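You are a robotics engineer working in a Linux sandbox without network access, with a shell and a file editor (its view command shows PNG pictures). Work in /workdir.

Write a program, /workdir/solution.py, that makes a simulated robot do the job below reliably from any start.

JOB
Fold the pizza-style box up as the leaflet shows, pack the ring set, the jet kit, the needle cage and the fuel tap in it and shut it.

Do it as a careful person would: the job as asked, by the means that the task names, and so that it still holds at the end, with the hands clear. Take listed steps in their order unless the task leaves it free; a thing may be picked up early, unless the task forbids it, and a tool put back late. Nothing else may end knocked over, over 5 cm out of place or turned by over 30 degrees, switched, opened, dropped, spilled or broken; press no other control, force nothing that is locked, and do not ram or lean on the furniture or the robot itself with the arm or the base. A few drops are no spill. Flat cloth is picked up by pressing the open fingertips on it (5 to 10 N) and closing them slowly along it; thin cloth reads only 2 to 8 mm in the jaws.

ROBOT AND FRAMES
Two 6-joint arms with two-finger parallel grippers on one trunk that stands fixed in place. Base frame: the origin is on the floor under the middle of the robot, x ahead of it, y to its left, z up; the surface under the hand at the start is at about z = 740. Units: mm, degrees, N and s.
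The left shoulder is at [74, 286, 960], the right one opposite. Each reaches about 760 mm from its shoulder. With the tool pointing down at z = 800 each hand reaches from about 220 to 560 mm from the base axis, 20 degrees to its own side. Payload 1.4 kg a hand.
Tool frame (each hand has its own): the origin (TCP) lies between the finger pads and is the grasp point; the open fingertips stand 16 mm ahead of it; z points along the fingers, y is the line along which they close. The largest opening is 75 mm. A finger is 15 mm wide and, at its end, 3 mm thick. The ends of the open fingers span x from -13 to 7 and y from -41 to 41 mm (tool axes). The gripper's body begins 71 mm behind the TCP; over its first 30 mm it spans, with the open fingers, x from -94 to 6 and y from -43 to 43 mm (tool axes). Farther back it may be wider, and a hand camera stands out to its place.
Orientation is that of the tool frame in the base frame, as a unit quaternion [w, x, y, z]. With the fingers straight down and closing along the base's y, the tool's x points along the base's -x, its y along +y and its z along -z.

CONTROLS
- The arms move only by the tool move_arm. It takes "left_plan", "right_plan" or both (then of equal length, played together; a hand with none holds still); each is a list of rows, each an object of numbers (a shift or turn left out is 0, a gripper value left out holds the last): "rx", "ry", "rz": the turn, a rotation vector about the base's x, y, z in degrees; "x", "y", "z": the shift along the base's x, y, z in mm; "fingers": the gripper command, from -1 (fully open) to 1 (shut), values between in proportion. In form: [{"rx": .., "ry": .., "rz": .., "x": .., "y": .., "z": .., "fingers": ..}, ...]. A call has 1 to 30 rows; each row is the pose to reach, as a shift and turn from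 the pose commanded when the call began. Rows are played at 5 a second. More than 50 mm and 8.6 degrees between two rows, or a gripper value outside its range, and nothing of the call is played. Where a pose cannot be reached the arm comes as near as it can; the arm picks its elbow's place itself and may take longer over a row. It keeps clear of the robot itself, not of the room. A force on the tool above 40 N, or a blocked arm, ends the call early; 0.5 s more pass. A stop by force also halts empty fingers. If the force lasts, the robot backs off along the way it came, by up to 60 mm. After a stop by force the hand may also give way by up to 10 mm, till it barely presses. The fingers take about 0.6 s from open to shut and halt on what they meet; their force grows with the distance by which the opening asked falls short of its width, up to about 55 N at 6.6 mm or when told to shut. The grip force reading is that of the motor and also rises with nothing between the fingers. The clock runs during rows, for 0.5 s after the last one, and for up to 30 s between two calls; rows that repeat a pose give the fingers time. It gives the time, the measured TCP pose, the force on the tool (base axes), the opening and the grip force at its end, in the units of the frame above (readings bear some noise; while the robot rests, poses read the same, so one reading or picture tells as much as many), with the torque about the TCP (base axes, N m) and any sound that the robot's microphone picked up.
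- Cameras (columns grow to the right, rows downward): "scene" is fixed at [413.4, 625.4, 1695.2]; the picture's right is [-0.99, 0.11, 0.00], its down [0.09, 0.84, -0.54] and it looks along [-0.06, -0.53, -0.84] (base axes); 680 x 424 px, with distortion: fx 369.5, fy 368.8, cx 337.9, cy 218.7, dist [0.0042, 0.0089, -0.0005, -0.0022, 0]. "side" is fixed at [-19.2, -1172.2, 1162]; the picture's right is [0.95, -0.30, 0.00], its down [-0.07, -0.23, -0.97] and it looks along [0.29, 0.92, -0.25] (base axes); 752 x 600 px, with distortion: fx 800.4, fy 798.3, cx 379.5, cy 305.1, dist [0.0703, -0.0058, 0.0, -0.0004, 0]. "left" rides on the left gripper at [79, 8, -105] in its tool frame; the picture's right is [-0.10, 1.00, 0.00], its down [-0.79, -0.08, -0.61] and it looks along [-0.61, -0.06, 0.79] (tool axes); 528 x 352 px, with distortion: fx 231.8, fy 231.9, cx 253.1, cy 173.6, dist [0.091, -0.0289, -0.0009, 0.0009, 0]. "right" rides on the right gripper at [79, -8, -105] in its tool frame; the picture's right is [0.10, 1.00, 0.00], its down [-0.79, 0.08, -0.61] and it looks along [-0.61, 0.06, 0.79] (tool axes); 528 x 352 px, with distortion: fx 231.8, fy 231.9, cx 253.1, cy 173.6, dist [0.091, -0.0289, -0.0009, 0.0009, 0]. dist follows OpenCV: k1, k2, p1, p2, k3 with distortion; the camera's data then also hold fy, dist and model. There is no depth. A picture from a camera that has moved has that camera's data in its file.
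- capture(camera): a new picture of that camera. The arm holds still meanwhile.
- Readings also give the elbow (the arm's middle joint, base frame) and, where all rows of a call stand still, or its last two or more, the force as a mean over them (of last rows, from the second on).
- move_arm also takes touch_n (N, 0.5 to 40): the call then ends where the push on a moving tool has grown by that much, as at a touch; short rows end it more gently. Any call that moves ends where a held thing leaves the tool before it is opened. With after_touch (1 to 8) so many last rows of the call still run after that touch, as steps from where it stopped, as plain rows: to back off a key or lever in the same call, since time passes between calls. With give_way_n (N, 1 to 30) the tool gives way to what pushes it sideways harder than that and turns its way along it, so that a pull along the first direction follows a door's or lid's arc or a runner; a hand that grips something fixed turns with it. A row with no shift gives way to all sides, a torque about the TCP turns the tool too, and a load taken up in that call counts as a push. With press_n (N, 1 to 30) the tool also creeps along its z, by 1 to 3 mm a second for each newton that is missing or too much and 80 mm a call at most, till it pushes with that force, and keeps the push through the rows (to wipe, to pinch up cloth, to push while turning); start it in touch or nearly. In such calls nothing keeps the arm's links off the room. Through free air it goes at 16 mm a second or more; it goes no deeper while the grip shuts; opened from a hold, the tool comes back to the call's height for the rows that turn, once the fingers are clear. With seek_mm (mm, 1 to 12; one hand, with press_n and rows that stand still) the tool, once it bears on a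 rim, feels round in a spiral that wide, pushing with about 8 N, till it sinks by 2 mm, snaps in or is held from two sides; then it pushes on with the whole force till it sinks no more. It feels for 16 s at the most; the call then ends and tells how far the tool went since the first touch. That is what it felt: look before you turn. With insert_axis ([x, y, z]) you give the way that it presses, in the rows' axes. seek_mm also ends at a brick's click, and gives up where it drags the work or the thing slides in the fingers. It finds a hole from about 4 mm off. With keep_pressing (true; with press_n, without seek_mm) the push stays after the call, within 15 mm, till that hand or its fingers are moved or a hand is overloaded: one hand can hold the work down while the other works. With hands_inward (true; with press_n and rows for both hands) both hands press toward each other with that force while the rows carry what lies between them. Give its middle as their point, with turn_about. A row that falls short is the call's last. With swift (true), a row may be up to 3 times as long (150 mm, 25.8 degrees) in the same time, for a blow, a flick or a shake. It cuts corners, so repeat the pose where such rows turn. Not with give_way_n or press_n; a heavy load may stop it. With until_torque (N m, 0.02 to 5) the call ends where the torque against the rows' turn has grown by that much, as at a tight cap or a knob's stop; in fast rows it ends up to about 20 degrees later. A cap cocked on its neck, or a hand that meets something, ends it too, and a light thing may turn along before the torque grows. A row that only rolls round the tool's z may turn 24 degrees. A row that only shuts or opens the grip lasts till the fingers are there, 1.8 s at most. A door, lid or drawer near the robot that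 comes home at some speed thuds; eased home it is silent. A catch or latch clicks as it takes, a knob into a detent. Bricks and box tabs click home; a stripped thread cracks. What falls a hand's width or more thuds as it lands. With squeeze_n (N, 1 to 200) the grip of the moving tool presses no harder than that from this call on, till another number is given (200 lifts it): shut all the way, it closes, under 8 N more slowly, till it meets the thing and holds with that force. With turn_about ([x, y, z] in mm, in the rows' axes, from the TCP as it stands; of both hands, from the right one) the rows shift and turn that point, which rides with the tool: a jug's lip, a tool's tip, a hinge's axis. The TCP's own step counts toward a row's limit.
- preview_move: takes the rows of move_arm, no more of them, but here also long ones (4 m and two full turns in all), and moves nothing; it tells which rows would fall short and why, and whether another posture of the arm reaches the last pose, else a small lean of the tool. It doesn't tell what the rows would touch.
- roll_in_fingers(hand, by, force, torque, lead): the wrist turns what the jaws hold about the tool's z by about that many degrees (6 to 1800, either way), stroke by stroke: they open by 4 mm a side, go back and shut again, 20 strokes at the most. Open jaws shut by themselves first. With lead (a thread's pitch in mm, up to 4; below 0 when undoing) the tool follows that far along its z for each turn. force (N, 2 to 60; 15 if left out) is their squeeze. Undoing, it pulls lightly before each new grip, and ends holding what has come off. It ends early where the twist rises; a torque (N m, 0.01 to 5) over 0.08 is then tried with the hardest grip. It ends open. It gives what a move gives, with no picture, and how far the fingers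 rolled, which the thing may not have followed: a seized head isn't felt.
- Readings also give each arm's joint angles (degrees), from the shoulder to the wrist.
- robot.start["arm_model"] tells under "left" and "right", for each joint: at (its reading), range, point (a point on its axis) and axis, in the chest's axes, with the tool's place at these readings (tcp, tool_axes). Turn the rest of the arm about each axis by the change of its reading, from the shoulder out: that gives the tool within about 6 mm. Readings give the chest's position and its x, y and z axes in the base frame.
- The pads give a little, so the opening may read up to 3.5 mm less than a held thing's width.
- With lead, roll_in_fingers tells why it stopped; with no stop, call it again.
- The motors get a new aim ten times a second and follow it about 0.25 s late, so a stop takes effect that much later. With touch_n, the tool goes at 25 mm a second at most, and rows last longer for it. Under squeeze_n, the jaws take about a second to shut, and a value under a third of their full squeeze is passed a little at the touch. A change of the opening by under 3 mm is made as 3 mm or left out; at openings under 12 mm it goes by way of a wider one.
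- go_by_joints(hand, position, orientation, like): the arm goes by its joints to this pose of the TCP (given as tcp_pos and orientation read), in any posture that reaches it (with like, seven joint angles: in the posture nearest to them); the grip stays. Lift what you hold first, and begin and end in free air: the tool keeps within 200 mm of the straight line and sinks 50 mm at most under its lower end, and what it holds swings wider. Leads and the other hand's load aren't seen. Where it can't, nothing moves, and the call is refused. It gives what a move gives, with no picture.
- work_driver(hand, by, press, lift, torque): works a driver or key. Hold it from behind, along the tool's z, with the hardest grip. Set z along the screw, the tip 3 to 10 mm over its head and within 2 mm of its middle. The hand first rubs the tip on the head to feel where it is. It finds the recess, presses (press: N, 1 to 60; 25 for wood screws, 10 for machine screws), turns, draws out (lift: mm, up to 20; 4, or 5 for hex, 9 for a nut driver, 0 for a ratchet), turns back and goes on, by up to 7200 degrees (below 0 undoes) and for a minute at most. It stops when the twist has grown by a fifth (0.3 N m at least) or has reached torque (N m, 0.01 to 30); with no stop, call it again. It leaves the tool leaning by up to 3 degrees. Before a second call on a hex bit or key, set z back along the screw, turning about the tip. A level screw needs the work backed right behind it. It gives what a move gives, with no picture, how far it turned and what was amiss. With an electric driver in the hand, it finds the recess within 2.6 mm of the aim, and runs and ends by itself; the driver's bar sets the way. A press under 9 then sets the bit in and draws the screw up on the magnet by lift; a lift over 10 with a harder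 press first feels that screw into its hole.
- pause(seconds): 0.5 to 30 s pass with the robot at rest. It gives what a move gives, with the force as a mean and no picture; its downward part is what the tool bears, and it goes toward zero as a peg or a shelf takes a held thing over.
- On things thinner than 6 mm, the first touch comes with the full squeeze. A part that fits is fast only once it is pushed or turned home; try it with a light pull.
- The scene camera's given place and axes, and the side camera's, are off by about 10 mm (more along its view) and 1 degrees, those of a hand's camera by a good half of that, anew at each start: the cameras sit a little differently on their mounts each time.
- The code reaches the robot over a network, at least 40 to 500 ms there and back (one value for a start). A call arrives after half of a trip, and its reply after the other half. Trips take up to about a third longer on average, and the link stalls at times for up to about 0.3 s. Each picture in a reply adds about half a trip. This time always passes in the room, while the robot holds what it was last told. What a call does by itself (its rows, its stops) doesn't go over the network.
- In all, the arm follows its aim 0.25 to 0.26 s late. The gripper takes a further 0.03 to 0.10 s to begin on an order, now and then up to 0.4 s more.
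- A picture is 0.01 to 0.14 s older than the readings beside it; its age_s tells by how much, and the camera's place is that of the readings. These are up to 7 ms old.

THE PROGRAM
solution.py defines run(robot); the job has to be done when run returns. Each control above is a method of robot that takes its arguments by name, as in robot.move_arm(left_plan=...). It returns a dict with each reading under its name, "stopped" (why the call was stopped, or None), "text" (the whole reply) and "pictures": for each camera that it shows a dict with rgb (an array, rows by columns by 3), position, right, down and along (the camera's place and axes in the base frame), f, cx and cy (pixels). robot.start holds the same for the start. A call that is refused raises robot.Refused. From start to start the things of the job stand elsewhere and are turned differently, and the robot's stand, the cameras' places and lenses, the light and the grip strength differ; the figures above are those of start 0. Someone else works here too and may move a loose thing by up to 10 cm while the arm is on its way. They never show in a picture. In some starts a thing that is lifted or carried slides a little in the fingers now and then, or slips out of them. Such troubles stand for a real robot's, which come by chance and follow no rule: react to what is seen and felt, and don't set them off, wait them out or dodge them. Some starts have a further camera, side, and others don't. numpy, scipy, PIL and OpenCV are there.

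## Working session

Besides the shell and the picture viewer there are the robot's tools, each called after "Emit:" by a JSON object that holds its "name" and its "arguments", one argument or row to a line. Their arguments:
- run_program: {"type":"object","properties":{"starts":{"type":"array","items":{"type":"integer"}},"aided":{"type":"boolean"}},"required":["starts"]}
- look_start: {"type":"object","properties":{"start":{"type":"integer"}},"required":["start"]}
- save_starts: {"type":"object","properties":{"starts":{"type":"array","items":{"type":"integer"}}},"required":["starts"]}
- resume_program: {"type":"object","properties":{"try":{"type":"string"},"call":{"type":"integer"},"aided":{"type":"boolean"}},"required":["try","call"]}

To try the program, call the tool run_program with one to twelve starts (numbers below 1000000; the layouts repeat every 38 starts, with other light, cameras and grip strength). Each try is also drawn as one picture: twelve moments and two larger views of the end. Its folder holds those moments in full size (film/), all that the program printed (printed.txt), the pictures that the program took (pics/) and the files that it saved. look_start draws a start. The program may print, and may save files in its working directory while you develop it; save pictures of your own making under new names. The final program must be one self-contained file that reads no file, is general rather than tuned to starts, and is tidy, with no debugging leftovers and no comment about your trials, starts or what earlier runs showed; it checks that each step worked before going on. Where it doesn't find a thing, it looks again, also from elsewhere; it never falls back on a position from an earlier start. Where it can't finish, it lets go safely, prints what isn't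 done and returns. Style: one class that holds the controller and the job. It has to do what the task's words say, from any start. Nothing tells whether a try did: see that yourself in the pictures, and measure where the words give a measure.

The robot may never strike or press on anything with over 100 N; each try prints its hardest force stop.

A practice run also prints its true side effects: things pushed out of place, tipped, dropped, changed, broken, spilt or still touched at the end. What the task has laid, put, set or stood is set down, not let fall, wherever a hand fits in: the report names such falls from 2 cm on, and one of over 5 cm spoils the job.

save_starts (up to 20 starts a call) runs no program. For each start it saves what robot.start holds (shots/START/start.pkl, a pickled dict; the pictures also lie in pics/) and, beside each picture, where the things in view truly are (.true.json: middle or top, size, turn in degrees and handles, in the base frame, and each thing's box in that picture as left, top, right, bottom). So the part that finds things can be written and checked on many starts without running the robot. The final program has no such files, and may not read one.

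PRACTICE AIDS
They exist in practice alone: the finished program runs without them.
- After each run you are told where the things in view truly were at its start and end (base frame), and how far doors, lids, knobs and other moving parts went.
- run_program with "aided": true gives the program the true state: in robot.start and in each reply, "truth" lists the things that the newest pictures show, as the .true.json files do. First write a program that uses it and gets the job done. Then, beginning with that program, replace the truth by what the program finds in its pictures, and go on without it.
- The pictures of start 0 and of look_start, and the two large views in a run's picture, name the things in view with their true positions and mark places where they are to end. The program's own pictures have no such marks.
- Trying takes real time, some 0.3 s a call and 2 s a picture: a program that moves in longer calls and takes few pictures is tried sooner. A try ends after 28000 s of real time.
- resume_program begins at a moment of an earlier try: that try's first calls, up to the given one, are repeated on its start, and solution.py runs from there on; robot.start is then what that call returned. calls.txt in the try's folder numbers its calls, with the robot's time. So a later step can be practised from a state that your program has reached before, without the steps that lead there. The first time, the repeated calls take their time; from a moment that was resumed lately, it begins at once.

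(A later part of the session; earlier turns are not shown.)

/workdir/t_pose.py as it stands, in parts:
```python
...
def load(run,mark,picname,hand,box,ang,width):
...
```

```bash
cd /workdir && cat src/e_fold.py
```

```text
    # ------------------------------------------------------------ folding

    def choose(self, options, what):
        """The best of (score, option) pairs."""
        if not options:
            raise Unfinished(what)
        return max(options, key=lambda pair: pair[0])[1]

    def leanings(self, hand, p, leans=(0, 15, 30), rolls=range(-105, 106, 30), swings=(0,)):
        """Tool axes for a hand at p: leaning out along the arm, swung across it and rolled, each with a small cost."""
        origin, axes = self.box()
        arm = origin + axes @ p - vec(60, 300 * SIDE[hand], 0)
        for lean, swing, roll in product(leans, swings, rolls):
            yield (axes.T @ rz(atan(arm[1], arm[0])) @ ry(-lean) @ rx(swing) @ rz(roll) @ DOWN,
                   (abs(lean) + abs(swing)) / 30 + abs(roll) / 100)

    def holds(self, hand, spots, obstacles):
        """The ways in which a hand can press the blank down: score, spot, pose, and balls where it is and where it is sent."""
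        found = []
        for spot in spots:
            for R, cost in self.leanings(hand, spot, (0, 15, 30), swings=(-15, 0, 15)):
                tip = fingertip(R, -UP)
                score, path = self.rate(hand, [(spot - R @ tip, R)], 0, obstacles)
                if score > 2:
                    sunk = path[0] + self.give(hand, path[0], np.r_[-UP * HOLD, tip])
                    centres, radii = (np.concatenate(part) for part in zip(balls(hand, path[0]), balls(hand, sunk)))
                    if (box_distance(centres, *CROSSBAR) - radii).min() > 15:
                        found.append((score / 2 - cost, spot, (spot - R @ tip, R), centres, radii))
        if self.holder == hand:
            p, R = self.pose(hand, self.aim[hand])
            sunk = self.aim[hand] + self.give(hand, self.aim[hand], self.load[hand])
            spot = p + R @ self.load[hand][3:]
            if min(np.linalg.norm(spot - s) for s in spots) < 20 and self.rate(hand, [(p, R)], 0, obstacles)[0] > 2:
                found.append((8, spot, None, *(np.concatenate(part) for part in zip(balls(hand, self.aim[hand]), balls(hand, sunk)))))
        return found

    def team(self, options, spots, obstacles, what):
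        """Picks a stroke from (score, hand, joint path, lines of push, plan) and sets the other hand to hold the blank for it."""
        pairs = []
        for hand in HANDS:
            strokes = sorted((o for o in options if o[1] == hand), key=lambda o: -o[0])[:60]
            holds = self.holds(OTHER[hand], spots, obstacles) if strokes else []
            if not holds:
                continue
            scores, places, _, centres, radii = (np.array(part, float) if i != 2 else part for i, part in enumerate(zip(*holds)))
            for score, _, path, pushes, plan in strokes:
                own, size = (np.concatenate(part) for part in zip(*(balls(hand, q) for q in path)))
                gap = (cdist(centres.reshape(-1, 3), own) - size - radii.reshape(-1, 1)).reshape(len(holds), -1).min(1)
                twist = np.max([abs(np.cross(at - places, force)[:, 2]) for at, force in pushes], 0)
                total = np.where(gap > 30, score + scores + np.minimum(gap, 60) / 3 - (twist / 200) ** 2, -np.inf)
                if np.isfinite(total.max()):
                    pairs.append((total.max(), (hand, holds[total.argmax()][2], plan, gap[total.argmax()], twist[total.argmax()])))
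        hand, pose, plan, *_ = self.choose(pairs, what)
        if pose is not None:
            self.let_go()
            (p, R), tip = pose, fingertip(pose[1], -UP)
            self.travel(OTHER[hand], self.nearest(OTHER[hand], p + UP * 16, R), 0, rest=0)
            poses, loads = self.landing(pose, tip, HOLD, 16)
            self.follow(OTHER[hand], poses, load=loads, rest=0)
            self.holder = OTHER[hand]
        return hand, plan

    def landing(self, pose, at, force, height):
        """Poses and loads that set the tool down gently from a height and then press with a force."""
        heights, forces = np.arange(height - 6, 0, -5), [*np.arange(0, min(force, 4), 1.3), *np.arange(4, force, 4), force]
        return ([(pose[0] + UP * z, pose[1]) for z in heights] + [pose] * len(forces),
                [np.r_[-UP * f, at] for f in [0] * len(heights) + forces])

    def let_go(self):
        if self.holder:
            hand, self.holder = self.holder, None
            p, R = self.pose(hand, self.aim[hand])
            self.play({hand: [self.aim[hand], self.nearest(hand, p + UP * 25, R)]}, loads={hand: np.zeros(6)}, rest=0)

    def spots(self, name):
        """Where a fingertip may hold the blank while this panel is folded."""
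        rows = [-55, -20, 20, 55] + [115, 170, 230] * bool(self.angles()["back wall"] < 10 and name != "front wall")
        return [vec(x, y, CARD) for x in (-45, 0, 45) for y in rows]

    def edge_grip(self, name, flip, lean, along, a, tilt, depth=12):
        """The pose that holds a wall standing at this angle by its faces, with the tool tilted inward over its crease."""
        middle, axis, out, up = crease(name, self.angles())
        pointing = out * sin(tilt) - up * cos(tilt)
        closing = flip * np.cross(axis, pointing)
        R = np.c_[np.cross(closing, pointing), closing, pointing] @ ry(lean)
        tip = fingertip(R, pointing) * (1, 0, 1)
        return middle + axis * along + (out * cos(a) + up * sin(a)) * (STRADDLE[name][2] - depth) - R @ tip, R

    def iron(self, name, goal=88, force=21, goes=1):
        """Grips a raised wall lightly and presses it down toward the floor, so that it springs back upright."""
        for _ in range(goes):
            start, options = self.angles()[name], []
            obstacles = [self.obstacles({name: a}, [n for n in NAMES if name in lineage(n)]) for a in (start, 125, 160)]
            for hand, flip, lean, along in product(HANDS, (-1, 1), (-20, -10, 0, 10, 20), STRADDLE[name][3]):
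                for tilt, last in ((32, 0), (32, 12), (24, 0)):
                    poses = [self.edge_grip(name, flip, lean, along, *pair) for pair in ((start, max(start - 90, -10)), (125, tilt), (160, last))]
                    score, path = self.rate(hand, poses, (30, 3, 10), obstacles)
                    if score > 0:
                        away = abs(path[0] - self.aim[hand]).max()
                        soft = abs(self.give(hand, path[2], np.r_[-UP * force, 0, 0, TIP])[1:4].sum())
                        options.append((min(score, 8) + (tilt - last - soft) / 3 - abs(lean) / 4 - abs(along) / 50 - min(away, 40) / 10,
                                        (hand, flip, lean, along, tilt, last)))
                        break
            hand, *grip, tilt, last = self.choose(options, f"reach the {name}")
            self.note(self.take_wall(hand, name, grip, 30), self.width(hand))
            top = 90 + tilt
            angles = np.linspace(start + 6, top, 7)
            self.follow(hand, [self.edge_grip(name, *grip, a, max(a - 90, -10)) for a in angles], rest=0,
                        load=[np.r_[-UP * np.interp(a, (100, top), (0, 5)), 0, 0, TIP] for a in angles])
            steps = [(top + 2, 1, 8, 0), (top + 6, 1, 11, 0), (132, 1, 14, 0), (136, 1, 17, 0), (139, 1, 18, 0), (141, 1, 18, 0), (142, 1, 18, 0),
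                     (144, 0.8, 18, 14), (147, 0.6, 19, 14), (150, 0.4, 20, 14), (153, 0.2, force, 14), (156, 0, force, 14), (158, 0, force, 14), (158, 0, force, 14)]
            loads = [np.r_[(-crease(name, {})[2] * 0.15 - UP) * f, 0, 0, TIP] for _, _, f, _ in steps]
            self.follow(hand, [self.edge_grip(name, *grip, a, last + (tilt - last) * share) for a, share, _, _ in steps],
                        [step[3] for step in steps], loads, squeeze_n=10)
            self.snap(hand)
            poses = [self.edge_grip(name, *grip, a, last) for a in (155, 148, 135, 120, 105, 92)]
            poses += [(poses[-1][0] + UP * z, poses[-1][1]) for z in (20, 45, 60)]
            self.follow(hand, poses, [14, 14, 30], [loads[-1] * f for f in (0.6, 0.3, 0.1, 0)], free=True, squeeze_n=200)
            self.doubt(PLACE, (8, 8, 2))
            self.expect(name, goal, 10)
            self.look(hand)

    def ear_grip(self, name, flip, wall, a):
        """The upright pose that holds an ear by its faces, for this angle of its wall and of the ear."""
        middle, axis, out, up = crease(name, {PANELS[name][0]: wall})
        closing = flip * unit((up * cos(a) - out * sin(a)) * (1, 1, 0))
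        return middle + (out * cos(a) + up * sin(a)) * 36 + axis * np.sign(axis[2]) * 23, np.c_[np.cross(UP, closing), closing, -UP]

    def turn_ear(self, name, end=152, goes=3):
        """Grips an ear, turns it in well past its place, and brings it back to stand square."""
        wall = PANELS[name][0]
        for _ in range(goes):
            lean, start = self.angles()[wall], self.angles()[name]
            picks, options = np.linspace(start, end, 7), []
            obstacles = [self.obstacles({name: a, wall: 88}, [name, wall]) for a in picks]
            for hand, flip in product(HANDS, (-1, 1)):
                score, path = self.rate(hand, [self.ear_grip(name, flip, lean if a == start else 87, a) for a in picks], 3, obstacles)
                if score > 0 and abs(np.diff(path, axis=0)).max() < 60:
                    options.append((score - min(abs(path[0] - self.aim[hand]).max(), 60) / 20, (hand, flip, path)))
            hand, flip, path = self.choose(options, f"reach the {name}")
            self.let_go()
            p, R = self.ear_grip(name, flip, lean, start)
            self.travel(hand, self.nearest(hand, p + UP * 34, R), 34, later=path)
            self.look(hand)
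            lean, start = self.angles()[wall], self.angles()[name]
            p, R = self.ear_grip(name, flip, lean, start)
            self.follow(hand, [(p + UP * z, R) for z in (26, 16, 7, 0)], free=True)
            self.note(self.grip(hand, 0, 30))
            angles = [*np.arange(start + 4, end - 4, 8), end, end]
            self.follow(hand, [self.ear_grip(name, flip, 88, a) for a in angles], load=[np.r_[-UP * np.interp(a, (20, 90), (1, 9)), 0, 0, 0] for a in angles])
            self.follow(hand, [self.ear_grip(name, flip, 88 if a > 100 else 91, a) for a in (*range(end - 8, 88, -8), 86)], load=np.r_[-UP * 5, 0, 0, 0])
            p, R = self.pose(hand)
            self.follow(hand, [(p + UP * z, R) for z in (0, 0, 0, 15, 35, 55)], [0, 26], np.zeros(6), free=True, squeeze_n=200)
            self.doubt(PLACE, (3, 3, 1))
            self.expect(name, 82, 10)
            self.expect(wall, 88, 5)
            self.look(hand)
            if 72 < self.angles()[name] < 94:
                return
        raise Unfinished(f"turn in the {name}")

    def take_wall(self, hand, name, grip, squeeze):
        """Comes down over a raised wall's edge and grips it."""
        def pose():
            a = self.angles()[name]
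            return self.edge_grip(name, *grip, a, np.clip(a - 90, -10, 0))

        self.let_go()
        self.travel(hand, self.nearest(hand, pose()[0] + UP * 35, pose()[1]), 34)
        self.look(hand)
        p, R = pose()
        self.follow(hand, [(p - R[:, 2] * z, R) for z in (26, 16, 7, 0)], free=True)
        return self.grip(hand, 0, squeeze) > 1.2

    def slide(self, goal, goes=5):
        """Slides and turns the box to a place (x, y, turn in the base frame) by one of its raised sides."""
        def carried(pose, share):
            miss = (goal - self.state[PLACE]) * share
            return rz(miss[2]) @ pose[0] + self.box()[1].T @ vec(*miss[:2], 0), rz(miss[2]) @ pose[1]

        for _ in range(goes):
            if np.linalg.norm((goal - self.state[PLACE]) / (12, 18, 5)) < 1:
                return
            options = []
            for name in (n for n in ("left side", "right side") if self.angles()[n] > 55):
                a = self.angles()[name]
                obstacles = [self.obstacles({}, [n for n in NAMES if name in lineage(n)]), self.obstacles(dict.fromkeys(CREASES, 0))]
                for hand, *grip in product(HANDS, (-1, 1), (-30, -15, 0, 15, 30), (-50, -25, 0, 25, 50)):
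                    pose = self.edge_grip(name, *grip, a, np.clip(a - 90, -10, 0))
                    for share in (1, 0.6, 0.3):
                        score, path = self.rate(hand, [pose, carried(pose, share)], 30, obstacles)
                        if score > 2 and abs(path[1] - path[0]).max() < 120:
                            cost = abs(grip[1]) / 8 + abs(grip[2] - 25) / 30 + abs(path[0] - self.aim[hand]).max() / 30
                            options.append((score + 30 * share - cost, (hand, name, grip, share, path)))
                        if score > 2 or len(path) < 2:
                            break
            hand, name, grip, share, path = self.choose(options, "move the box")
            self.make_room(hand, path)
            if self.take_wall(hand, name, grip, 30):
                p, R = self.pose(hand)
                end = carried((p + UP * 3, R), share)
                self.follow(hand, [(p + UP * 3, R)] + self.line((p + UP * 3, R), end, 20) + [(end[0] - UP * 3, end[1])], free=True)
                (p1, R1), (origin, axes) = self.pose(hand), self.box()
                swing = turn_of(R1 @ R.T)[2]
                self.state[PLACE] += (*(axes @ (p1 - rz(swing) @ p))[:2], swing)
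            p, R = self.pose(hand)
            self.grip(hand, 30)
            self.follow(hand, [(p + UP * z, R) for z in (15, 35, 55)], free=True)
            self.doubt(PLACE, (6, 6, 3))
            self.doubt(ANGLE[name], 6)
            self.look(hand)
        raise Unfinished("move the box to where it can be folded")

    def drag(self, shift):
        """Slides the flat blank by a fingertip; the shift is in the base frame."""
        self.let_go()
        step, obstacles = self.box()[1].T @ vec(*shift, 0), [self.obstacles()]
        options = []
        for hand, spot in product(HANDS, self.spots("floor")):
            for R, cost in self.leanings(hand, spot):
                p = spot - R @ fingertip(R, -UP)
                score, path = self.rate(hand, [(p, R), (p + step, R)], 0, obstacles)
                if score > 2:
                    options.append((score - cost - np.linalg.norm(spot[:2] - (0, 40)) / 30 - abs(path[0] - self.aim[hand]).max() / 30, (hand, (p, R), path)))
        hand, (p, R), path = self.choose(options, "slide the blank")
        self.travel(hand, self.nearest(hand, p + UP * 16, R), 0, rest=0, later=path)
        tip, way = fingertip(R, -UP), self.line((p, R), (p + step, R), 15)
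        poses, loads = self.landing((p, R), tip, 8, 16)
        loads += [np.r_[unit(step) * 5 - UP * 8, tip]] * (len(way) + 1) + [np.r_[-UP * 4, tip], np.zeros(6)]
        self.follow(hand, poses + way + [way[-1]] * 3 + [(p + step + UP * z, R) for z in (25, 60)], load=loads, free=True)
        self.state[:2] += shift
        self.doubt(PLACE, (8, 8, 3))
        self.look(hand)

    def straddle(self, name, flip, lean, along, start, end, tilt):
        """The poses, openings and angles by which one finger folds a panel while the other stands on the card inside its crease."""
        middle, axis, out, up = crease(name, self.angles())
        strip, ahead, length, _ = STRADDLE[name]

        def edge(a, reach=length):
            b = 0.6 * a + ahead
            return vec(strip * cos(b) + reach * cos(a) + 1.5 * sin(a), strip * sin(b) + reach * sin(a) - 1.5 * cos(a) - 1.5)

        inner, first = min(52, OPEN - 5.5 - edge(start)[0]), -2.4 if edge(start)[1] < 8 else 0
        steps, inner = [(first, OPEN, inner, start)], inner - 3
        overlap, reach = min(22, (edge(start) + (inner, 0)) @ (-sin(first), cos(first))), None
        for a in np.linspace(start, end, 2 + int((end - start) / (6 if first else 8))):
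            at = edge(a, reach or length) + (inner, 0)
            phi = atan(at[1], at[0])
            if a > tilt + 92 and start < 50:
                break
            if reach is None:
                phi = min(phi - np.degrees(np.arcsin(min(1, overlap / np.linalg.norm(at)))), first + a - start) if a < 90 else tilt
                if phi > tilt + 2 and start < 32:
                    break
                phi = min(phi, tilt, first + a - start)
                if a > phi + 90:
                    reach = length - at @ (-sin(phi), cos(phi)) / sin(a - phi)
                    at = edge(a, reach) + (inner, 0)
            steps.append((phi, at @ (cos(phi), sin(phi)), inner, a))
        poses = []
        for phi, width, inner, _ in steps:
            closing, pointing = -flip * (out * cos(phi) + up * sin(phi)), out * sin(phi) - up * cos(phi)
            R = np.c_[np.cross(closing, pointing), closing, pointing] @ ry(lean)
            tip = fingertip(R, -up, width, flip) * (1, 0, 1) + (0, flip * width / 2, 0)
            poses.append((middle + axis * along - out * inner + up * (CARD / 2 + 3 * max(0, sin(phi))) - R @ tip, R))
        return poses, [step[1] for step in steps], [step[-1] for step in steps]

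    def fold_flat(self, name, goal, goes=8):
        """Folds a panel that hangs on a flat one, in as many goes as it takes till it stays at the goal angle."""
        shares = {name: 0.6, "inner wall": 0.4} if name == "wall top" else {name: 1}
        end, moved = (goal + 9 * len(shares)) / 0.6, [n for n in NAMES if name in lineage(n)]
        for go in range(goes + 1):
            start = sum(self.angles()[n] for n in shares)
            if start > goal - 4:
                return
            if go == goes:
                raise Unfinished(f"fold the {name}")
            options, obstacles = [], {}
            for hand, flip, lean, along in product(HANDS, (-1, 1), (-20, -10, 0, 10, 20, 35), STRADDLE[name][3]):
                for tilt in (40, 33, 26):
                    poses, widths, angles = self.straddle(name, flip, lean, along, start, end, tilt)
                    picks = 0, len(poses) // 2, -1
                    for a in (angles[i] for i in picks if angles[i] not in obstacles):
                        obstacles[a] = self.obstacles({n: a * share for n, share in shares.items()}, moved)
                    score, path = self.rate(hand, [poses[i] for i in picks], [widths[i] for i in picks], [obstacles[angles[i]] for i in picks])
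                    if score > 0:
                        away = abs(path[0] - self.aim[hand]).max()
                        options.append((min(score, 8) + tilt / 3 - abs(lean) / 6 - abs(along) / 100 - min(away, 40) / 10, (hand, flip, lean, along, tilt)))
                        break
            hand, flip, lean, along, tilt = self.choose(options, f"reach the {name}")
            self.let_go()
            poses, _, _ = self.straddle(name, flip, lean, along, start, end, tilt)
            p, R = poses[0]
            if np.linalg.norm(self.pose(hand)[0] - p - UP * 20) > 55 or start < 12 or np.linalg.norm(turn_of(self.pose(hand)[1] @ R.T)) > 8:
                self.travel(hand, self.nearest(hand, p + UP * 16, R), OPEN, later=[self.solve(hand, *poses[-1])[0]])
                self.look(hand)
            start = sum(self.angles()[n] for n in shares)
            poses, widths, angles = self.straddle(name, flip, lean, along, start, end, tilt)
            tip, flat = fingertip(R, -UP) * (1, 0, 1), start < 12
            down, loads = self.lead_in(hand, *self.landing(poses[0], tip + (0, flip * (10 if flat else 30), 0), 16, 16))
            press = [np.r_[-UP * PRESS, tip + (0, flip * w / 2, 0)] for w in widths[1:]]
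            if start < 50:
                self.follow(hand, down + [poses[1]] * 2, [OPEN] * len(down) + [widths[1] - 2], loads, rest=0)
                first = [np.r_[-UP * PRESS, tip + (0, flip * y, 0)] for y in ((12, 20) if flat else (30, 30))]
                self.follow(hand, [poses[1]] * 2 + poses[2:], 0, first + press[1:], rest=0, squeeze_n=16)
            else:
                self.follow(hand, down + poses[1:2] + poses[1:], [OPEN] * len(down) + [w - 2 for w in widths[1:2] * 2 + widths[1:]],
                            loads + press[:1] + press, rest=2)
            (p, R), width = self.pose(hand), self.width(hand)
            opening = np.linspace(width, OPEN, 2 + int((OPEN - width) / 15))
            back = [(p + R @ (0, flip * (width - w) / 2, 0), R) for w in (*opening[1:], OPEN)]
            press = [np.r_[-UP * 10, tip + (0, flip * w / 2, 0)] for w in (*opening[1:], OPEN)]
            rest = max(start, 0.6 * angles[-1] - 9 * len(shares))
            p, R = self.straddle(name, flip, lean, along, rest, max(end, rest + 10), tilt)[0][0]
            lifted = back[-1][0] + UP * 20, back[-1][1]
            self.follow(hand, back + [lifted] + self.line(lifted, (p + UP * (16 + 40 * sin(rest)), R), 40), opening + 3,
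                        press + [np.zeros(6)], free=True, squeeze_n=200)
            self.doubt(PLACE, (5, 5, 1.5))
            for n, share in shares.items():
                self.expect(n, rest * share, 12)
            self.look(hand)

    def lead_in(self, hand, poses, loads):
        """Puts the way from where the hand is before these poses and loads."""
        here, (p, R) = self.pose(hand, self.aim[hand]), poses[0]
        if here[0][2] - p[2] < 12:
            return poses, loads
        lead = [(vec(*p[:2], here[0][2] - 5), R)]
        lead += self.line(lead[0], (p + UP * 6, R), 16)
        return lead + poses, [np.zeros(6)] * len(lead) + loads
```

```bash
cd /workdir && cat src/g_front.py dev.py solution.py build.sh lg.sh sim.py; ls runs | tail -5
```

```text
    def fork(self, flip, lean, along, s, z, tilt, width):
        """The pose whose leading fingertip stands s before the front wall's crease and z over it, with the other finger behind it."""
        middle, axis, out, up = crease("front wall", {})
        closing, pointing = flip * (up * sin(tilt) - out * cos(tilt)), -out * sin(tilt) - up * cos(tilt)
        R = np.c_[np.cross(closing, pointing), closing, pointing] @ ry(lean)
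        tip = fingertip(R, pointing) * (1, 0, 1) + (0, flip * width / 2, 0)
        return (middle + axis * along + out * s + up * z - R @ tip, R), tip

    def rolling(self, wall, roll, tilt, gap, force, reach):
        """The fork's place, tilt, opening and push for these angles of the front wall and of what hangs on it."""
        top, way = wall + 0.6 * roll, wall + roll
        push = vec(-sin(way), cos(way))
        tip = 49 * vec(cos(wall), sin(wall)) + 6.8 * vec(cos(top), sin(top)) + reach * vec(cos(way), sin(way)) - push * CARD / 2
        behind = vec(cos(tilt), -sin(tilt))
        tip += behind * np.interp(way - tilt, (100, 150), (3, 0))
        width = (gap + CARD / 2 - tip @ (sin(wall), -cos(wall))) / (behind @ (sin(wall), -cos(wall)))
        return (*tip, tilt, np.clip(width, 0, 65), *(push * force), wall, roll)

    def roll_front(self):
        """Raises the front wall, lays its flaps over the ears and presses them down till their tabs click."""
        wall, bent = self.angles()["front wall"], self.angles()["wall top"] + self.angles()["inner wall"]
        first, last = (bent, 86) if bent < 86 else (bent - 12, bent - 12)
        steps = [self.rolling(wall - 8, bent - 12, 45, 14, 0, 37)]
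        for share in np.linspace(0, 1, 7):
            steps.append(self.rolling(wall + (88 - wall) * share, *(np.interp(share, (0, 0.6, 1), values) for values in (
                (first, last - 4, last), (45, 38, 32), (10, 0, 0), (0.5, 2, 2), (37, 35, 30)))))
        steps += [(-26, 60, 35, 32, 0, 0, 90, 90), (-22, 46, 15, 31, 0, -4, 82, 115), (-20, 22, 0, 27, 0, -5, 88, 150)]
        touched = ["front wall", "wall top", "inner wall", "left front ear", "right front ear"]
        picks = [steps[i] for i in (0, 2, 5, 8, -1)]
        obstacles = [self.obstacles({"front wall": wall, "wall top": top / 2, "inner wall": top / 2}, touched) for *_, wall, top in picks]
        options = []
        for hand, flip, lean, along in product(HANDS, (-1, 1), (-15, 0, 15), (44, 52, 60)):
            poses = [self.fork(flip, lean, flip * along, *step[:4])[0] for step in picks]
            score, path = self.rate(hand, poses, [step[3] for step in picks], obstacles)
            heel, room = self.solve(hand, *self.fork(flip, HEEL_LEAN, flip * along, -9, 16, 0, 10)[0])
            if min(score, room) > 0:
                options.append((score + min(room, 10) - abs(lean) / 5 - abs(along - 56) / 4, hand, path + [heel],
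                                [(poses[2][0], vec(0, 4, 0))], (flip, lean, flip * along)))
        hand, grip = self.team(options, self.spots("floor"), obstacles[-1:], "reach the front wall with both hands")
        self.note(hand, grip)
        poses, tips = zip(*(self.fork(*grip, *step[:4]) for step in steps))
        loads = [np.r_[0, -step[4], step[5], tip] for step, tip in zip(steps, tips)]
        widths = [step[3] for step in steps]
        p, R = poses[0]
        self.travel(hand, self.nearest(hand, p - R[:, 2] * 25, R), widths[0])
        self.look(hand)
        self.steer(hand, poses[:-3], widths[:-3], loads[:-3], (1, 3, 5, 7))
        for push in (0, 2, 4, 6, 6):
            rows = self.line(poses[-3], poses[-2], 35)[1:] + self.line(poses[-2], poses[-1], 25)
            self.follow(hand, rows, np.linspace(widths[-2], widths[-1], len(rows)), loads[-2], rest=0)
            self.follow(hand, [poses[-1]] * 2, None, loads[-1] - (0, 0, push, 0, 0, 0))
            if self.pose(hand)[0][2] < 52:
                break
            self.go(hand, *poses[-3], widths[-3], np.zeros(6), rest=2)
        flip, _, along = grip
        end = self.fork(flip, HEEL_LEAN, along, -9, 16, -2, 10)[0]
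        self.follow(hand, self.line(poses[-1], (end[0] + UP * 10, end[1]), 30), [24, 21, 18, 16], np.zeros(6), free=True)
        self.follow(hand, [end] * 3, 5, np.zeros(6))
        for force in (22, 26, 28, 28):
            self.follow(hand, [end] * 6, [5, 5, 5, 5, 11], [np.r_[-UP * min(f, force), HEEL] for f in (12, 18, 24, 28)])
            if "click" in self.reply["text"]:
                break
        self.follow(hand, [end] * 4, 30, [np.r_[-UP * f, HEEL] for f in (20, 15, 7, 0)])
        self.follow(hand, [(poses[-1][0] + UP * z, poses[-1][1]) for z in (30, 55, 70)], 30, np.zeros(6), free=True)
        self.snap(hand)
from sol import *
import sol,pickle,time,json
np.set_printoptions(precision=1,suppress=True,linewidth=200)
SH={'left side':'LS','right side':'RS','left front ear':'LFE','right front ear':'RFE','left back ear':'LBE','right back ear':'RBE','front wall':'FW','wall top':'WT','inner wall':'IW','back wall':'BW','lid':'LID','left lid wing':'LW','right lid wing':'RW','lid flap':'FL'}
def log(*a):
    with open('log.txt','a') as f: print(' '.join(' '.join(map(str,a)).split()).replace('[ ','['),file=f)
class Spy:
    def __init__(s,r): s.r=r; s.n=0; s.start=r.start; s.Refused=r.Refused; s.truth={}; s.take(r.start)
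    def take(s,rep):
        s.now={t['name']:t for t in rep.get('truth',[])}; s.truth.update(s.now); return rep
    def __getattr__(s,k):
        def f(**kw):
            s.n+=1; return s.take(getattr(s.r,k)(**kw))
        return f
def outline(s,name,pic,sc=2):
    im=cv2.resize(pic['rgb'],None,fx=sc,fy=sc,interpolation=cv2.INTER_CUBIC); R,c,_=s.camera(name,pic); A,S=s.panels()
    for P,Rp,t in zip(OUTLINES,A,S):
        Q=np.vstack([np.linspace(a,b,max(2,int(np.linalg.norm(a-b)/2))) for a,b in zip(P,np.roll(P,-1,0))])
        X=np.c_[Q,np.full(len(Q),3.*(((c-t)@Rp)[2]>1.5))]@Rp.T+t; vis=cast(A,S,c,X)[1]>.985
        for u in project(pic,X[vis&(((X-c)@R)[:,2]>20)],R,c).clip(-999,2000): cv2.circle(im,tuple(int(v) for v in ((u+.5)*sc-.5)*16),8,(255,0,0),-1,cv2.LINE_AA,4)
    return im[...,::-1]
class Dev(BoxPacker):
    aid=True
    def __init__(s,robot):
        super().__init__(Spy(robot)); s.old={}; log('start',time.strftime('%H:%M:%S'))
    def tang(s,t=None):
        t=s.robot.truth if t is None else t; return {k:t['pizza-style box '+k]['now'] for k in SH if 'pizza-style box '+k in t}
    def tbox(s):
        b=s.robot.truth.get('pizza-style box'); return b and vec(*b['centre'][:2],b['yaw'])
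    def usetruth(s):
        s.state[PLACE]=s.tbox(); s.cov[PLACE]=0; s.cov[:,PLACE]=0; s.cov[PLACE,PLACE]=.5
        for k,v in s.tang(s.robot.now).items(): s.expect(k,v,.5)
    def status(s):
        b=s.robot.truth.get('pizza-style box'); t=s.tang(); ch={k:v for k,v in t.items() if abs(v-s.old.get(k,0))>1.4}; s.old.update(ch)
        return (f"| {b['centre'][0]:.0f} {b['centre'][1]:.0f} {b['yaw']:.0f} {'t%d'%b['tilt'] if b['tilt'] else ''} " if b else '')+' '.join(f'{SH[k]}={v:.0f}' for k,v in ch.items())
    def play(s,paths,*a,**k):
        import inspect
        tag=next((f.function for f in inspect.stack(0)[1:] if f.function not in('follow','go','play','steer')),'')
        ok=super().play(paths,*a,**k); L=s.reply; msg=f"{s.robot.n} {L['t']:.0f}s {tag}"; B=s.box()[1]
        for h in paths:
            p,R=s.pose(h); g,G=s.pose(h,s.aim[h]); msg+=f" {h[0]}:{p.round()} e{p-g} a{turn_of(R@G.T).round()} F{(vec(*L[h+'_force'])@B).round()} w{L[h+'_width']:.0f}/{L[h+'_finger_force']:.0f} D{np.linalg.norm(s.sent[h][0]-s.reading(h)[0]):.0f}".replace('. ',' ').replace('.]',']').replace('-0 ','0 ').replace('-0]','0]')
        extra=[l[:170] for l in L['text'].split('\n') if not l.startswith(('t:','left_','right_','chest','left joints allow','right joints allow','stops so far'))]
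        log(msg,s.status(),extra or ''); return ok
    chunk=30; cap={}
    def note(s,*a): a[0]!='top' and log('  ',*a)
    def look(s,name,pic=None,**k):
        pic=pic or s.capture(name); keep=s.dump()
        pickle.dump(dict(name=name,pic=pic,me=keep,reply={k:v for k,v in s.reply.items() if k not in('pictures','truth')},box=s.tbox(),ang=s.tang(s.robot.now),truth=s.robot.now),open(f'look{s.robot.n:03d}.pkl','wb'))
        if s.aid: s.usetruth()
        before=s.pose(name)[0] if name in HANDS else s.state[PLACE]
        r=super().look(name,pic,**k); t=s.tang(s.robot.now)
        log(s.robot.n,' look',name,f'{r[0].sum()}/{r[1].sum()}','d',(s.pose(name)[0] if name in HANDS else s.state[PLACE])-before,*(['boxerr',s.state[PLACE]-s.tbox()] if s.tbox() is not None else ['box',s.state[PLACE]]),*[f'{SH[k]}={s.angles()[k]:.0f}({v:.0f})' for k,v in t.items() if abs(v-s.angles()[k])>2.5],s.status())
        cv2.imwrite(f'look{s.robot.n:03d}.jpg',outline(s,name,pic)); return r
    def choose(s,options,what):
        o=super().choose(options,what); log('  choose',what,len(options),round(max(x[0] for x in options),1),*[np.round(x[0]) if isinstance(x,tuple) and np.ndim(x[0])==1 else round(x) if isinstance(x,float) else x for x in o if isinstance(x,(str,float,int)) or isinstance(x,tuple) and np.ndim(x[0])==1]); return o
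    def team(s,options,*a):
        log('  strokes',[sum(o[1]==h for o in options) for h in HANDS]); return super().team(options,*a)
    def dump(s):
        import copy; return copy.deepcopy({k:v for k,v in s.__dict__.items() if k not in('robot','reply')})
    def mark(s,name):
        pickle.dump((s.dump(),s.robot.n,s.robot.truth,{k:v for k,v in s.reply.items() if k not in('pictures','truth')}),open(f'{name}.pkl','wb')); log('MARK',name,'call',s.robot.n,time.strftime('%H:%M:%S'))
    def restore(s,f):
        d,s.robot.n,t,s.reply=pickle.load(open('/workdir/runs/'+f+'.pkl','rb')); s.__dict__.update(d); s.robot.truth={**t,**s.robot.truth}
    def first(s):
        s.usetruth()
        for h in HANDS:
            p=vec(-10,30*SIDE[h],115); R=next(s.leanings(h,p,(15,),(0,)))[0]
            s.travel(h,s.nearest(h,p,R)); log('cal',s.calibrate(h),s.mount[h][1])
    def relook(s,f):
        d=pickle.load(open('/workdir/runs/'+f+'.pkl','rb')); s.__dict__.update(d['me']); s.reply=d['reply']; s.robot.n=int(f[-3:]); s.robot.truth={**d['truth'],**s.robot.truth}; s.robot.now=d['truth']; s.look(d['name'],d['pic'])
    def snap(s,*cams):
        for c in cams:
            pic=s.capture(c); keep=s.state.copy(),s.cov.copy(); s.usetruth(); cv2.imwrite(f'look{s.robot.n:03d}.jpg',outline(s,c,pic)); s.state,s.cov=keep
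import sys; sys.path.insert(0,'/workdir')
from dev import *
def run(robot):
    s=Dev(robot); s.restore('051_start7/front'); s.usetruth()
    s.let_go(); s.park('right')
    for n in ('left back ear','right back ear'):
        s.turn_ear(n)
    s.mark('back')
    for n,g in (('left lid wing',86),('right lid wing',86),('lid flap',80)):
        try: s.fold_flat(n,g,6)
        except Unfinished as e: log('FAIL',e)
    s.mark('wings')
#!/bin/bash
cd /workdir/src; cat a_model.py f_consts.py b_vision.py c_control.py d_look.py e_fold.py $(ls g_*.py h_*.py i_*.py j_*.py 2>/dev/null) > ../sol.py
#!/bin/bash
R=$(ls -d /workdir/runs/*|tail -${K:-1}|head -1); echo $R $(date +%T); grep -vE "${V:-^zzz}" $R/log.txt | tail -${1:-60} | cut -c1-${W:-190}
"""kinematic stand-in for the robot: checks that the planning code runs"""
from dev import *
class Fake:
    class Refused(Exception): pass
    def __init__(s,n):
        s.start=pickle.load(open(f'/workdir/shots/{n}/start.pkl','rb')); s.start['truth']=json.load(open(f'/workdir/shots/{n}/pics/000_scene.true.json'))['things']; s.t=0
class Dry(Dev):
    def play(s,paths,widths={},loads={},rest=1,**k):
        import inspect
        tag=next((f.function for f in inspect.stack(0)[1:] if f.function not in('follow','go','play')),'')
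        s.reply=dict(s.reply); s.robot.r.t+=.8+.2*(rest+max(map(len,paths.values())))
        for h,P in paths.items():
            p,R=forward(h,P[-1])[:2]; s.aim[h]=P[-1]; s.reply[h+'_tcp_pos']=p; s.reply[h+'_orientation']=np.roll(Rotation.from_matrix(R).as_quat(),1)
            if widths.get(h) is not None: s.reply[h+'_width']=min(75,np.ravel(widths[h])[-1])
            if h in loads: s.load[h]=np.atleast_2d(loads[h])[-1]
            m=min(inverse(h,*forward(h,q)[:2])[1] for q in P); g=min(gap_between(balls(h,q),balls(OTHER[h],s.aim[OTHER[h]])) for q in P)
            log(f'{s.robot.r.t:.0f}',tag,h,len(P),s.pose(h)[0].round(),P[-1].round(),'room',round(m),'gap',round(g),'clr',round(min(s.clearance(h,q,s.width(h),s.obstacles()) for q in P)))
        return True
    def look(s,*a,**k): return np.ones(15)*50,np.ones(15)*50
    def grip(s,h,w,*a): s.reply[h+'_width']=w; return max(w,3)
    def calibrate(s,h): return True
    def snap(s,*a): pass
    def mark(s,n): log('MARK',n)
if __name__=='__main__':
    import sys,os,dev; os.chdir('/tmp'); open('log.txt','w')
    import solution; solution.Dev=Dry; t=time.time()
    try: solution.run(Fake(int(sys.argv[1])))
    finally: print(open('log.txt').read(),time.time()-t)
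049_start7
050_start7
051_start7
052_start7
053_start7
```

```bash
cd /workdir && ls runs/053_start7 runs/053_start7/film | head -80; ls v start0/pics; cat shots/7/pics/000_scene.true.json | python3 -c "import json,sys; d=json.load(sys.stdin); [print(json.dumps(t)[:420]) for t in d['things']]; print({k:v for k,v in d.items() if k!='things'})"
```

```text
runs/053_start7:
back.pkl
calls.txt
film
film.png
log.txt
look176.jpg
look176.pkl
look182.jpg
look182.pkl
look185.jpg
look185.pkl
look191.jpg
look191.pkl
look193.jpg
look193.pkl
look197.jpg
look197.pkl
look199.jpg
look199.pkl
look203.jpg
look203.pkl
look205.jpg
look205.pkl
look209.jpg
look209.pkl
look211.jpg
look211.pkl
look215.jpg
look215.pkl
look217.jpg
look217.pkl
look221.jpg
look221.pkl
look223.jpg
look223.pkl
look227.jpg
look227.pkl
look229.jpg
look229.pkl
look233.jpg
look233.pkl
look235.jpg
look235.pkl
look239.jpg
look239.pkl
look243.jpg
look243.pkl
look246.jpg
look246.pkl
look248.jpg
look248.pkl
look252.jpg
look252.pkl
look256.jpg
look256.pkl
look259.jpg
look259.pkl
pics
printed.txt
solution.py
wings.pkl

runs/053_start7/film:
00_420s.png
01_442s.png
02_467s.png
03_467s.png
04_491s.png
05_518s.png
06_545s.png
07_578s.png
08_610s.png
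09_610s.png
10_646s.png
11_651s.png
start0/pics:
000_left.json
000_left.png
000_right.json
000_right.png
000_scene.json
000_scene.png
000_side.json
000_side.png

v:
id.pkl
leaf.png
m.png
{"name": "pizza-style box", "centre": [380.0, 66.0, 741.0], "size": [173.0, 183.0, 3.0], "yaw": 10.0, "tilt": 0, "foot_top_z": [740.0, 743.0], "box": [280, 203, 374, 276]}
{"name": "ring set", "centre": [274.0, -379.0, 749.0], "size": [54.0, 54.0, 18.0], "yaw": 7.0, "tilt": 0, "foot_top_z": [740.0, 758.0]}
{"name": "pizza-style box inside", "top": [379.0, 67.0, 743.0], "size": [146.0, 146.0], "yaw": 10.0}
{"name": "jet kit", "centre": [302.0, -273.0, 750.0], "size": [60.0, 42.0, 20.0], "yaw": 102.0, "tilt": 0, "foot_top_z": [740.0, 760.0]}
{"name": "needle cage", "centre": [389.0, -245.0, 750.0], "size": [45.0, 40.0, 20.0], "yaw": -100.0, "tilt": 0, "foot_top_z": [740.0, 760.0], "box": [386, 158, 392, 170]}
{"name": "fuel tap", "centre": [463.0, -367.0, 750.0], "size": [66.0, 46.0, 21.0], "yaw": -101.0, "tilt": 0, "foot_top_z": [740.0, 761.0]}
{"name": "pizza-style box left side", "centre": [270.0, 47.0, 741.0], "moves": "turns", "axis": [-0.17, 0.99, 0.0], "pivot": [294.0, 51.0, 741.0], "now": 0.0, "shut_open": [90.0, 0.0], "box": [350, 221, 392, 281]}
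{"name": "pizza-style box left front ear", "centre": [289.0, -69.0, 741.0], "handles": [[303.0, -89.0, 741.0]], "moves": "turns", "axis": [-0.99, -0.17, 0.0], "pivot": [284.0, -40.0, 741.0], "now": -0.0, "shut_open": [90.0, 0.0], "box": [375, 205, 396, 225]}
{"name": "pizza-style box front wall", "centre": [399.0, -49.0, 741.0], "moves": "turns", "axis": [-0.99, -0.17, 0.0], "pivot": [395.0, -25.0, 741.0], "now": -0.0, "shut_open": [90.0, 0.0], "box": [311, 191, 380, 220]}
{"name": "pizza-style box wall top", "centre": [403.0, -77.0, 741.0], "moves": "turns", "axis": [-0.99, -0.17, 0.0], "pivot": [403.0, -73.0, 741.0], "now": -0.0, "shut_open": [90.0, 0.0], "box": [320, 190, 379, 207]}
{"name": "pizza-style box inner wall", "centre": [408.0, -104.0, 741.0], "handles": [[411.0, -119.0, 741.0]], "moves": "turns", "axis": [-0.99, -0.17, 0.0], "pivot": [404.0, -80.0, 741.0], "now": 0.0, "shut_open": [90.0, 0.0], "box": [321, 180, 383, 205]}
{"name": "pizza-style box left back ear", "centre": [251.0, 161.0, 741.0], "handles": [[257.0, 184.0, 741.0]], "moves": "turns", "axis": [0.99, 0.17, 0.0], "pivot": [255.0, 134.0, 741.0], "now": 0.0, "shut_open": [90.0, 0.0], "box": [343, 274, 370, 299]}
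{"name": "pizza-style box back wall", "centre": [360.0, 180.0, 741.0], "moves": "turns", "axis": [0.99, 0.17, 0.0], "pivot": [364.0, 156.0, 741.0], "now": -0.0, "shut_open": [90.0, 0.0], "box": [271, 253, 349, 292]}
{"name": "pizza-style box right side", "centre": [489.0, 84.0, 741.0], "moves": "turns", "axis": [0.17, -0.99, 0.0], "pivot": [465.0, 80.0, 741.0], "now": 0.0, "shut_open": [90.0, 0.0], "box": [262, 199, 311, 253]}
{"name": "pizza-style box right front ear", "centre": [508.0, -32.0, 741.0], "handles": [[508.0, -55.0, 741.0]], "moves": "turns", "axis": [-0.99, -0.17, 0.0], "pivot": [504.0, -3.0, 741.0], "now": -0.0, "shut_open": [90.0, 0.0], "box": [295, 186, 319, 204]}
{"name": "pizza-style box right back ear", "centre": [470.0, 198.0, 741.0], "handles": [[462.0, 218.0, 741.0]], "moves": "turns", "axis": [0.99, 0.17, 0.0], "pivot": [475.0, 171.0, 741.0], "now": 0.0, "shut_open": [90.0, 0.0], "box": [255, 247, 279, 270]}
{'time_s': 0.0}
```

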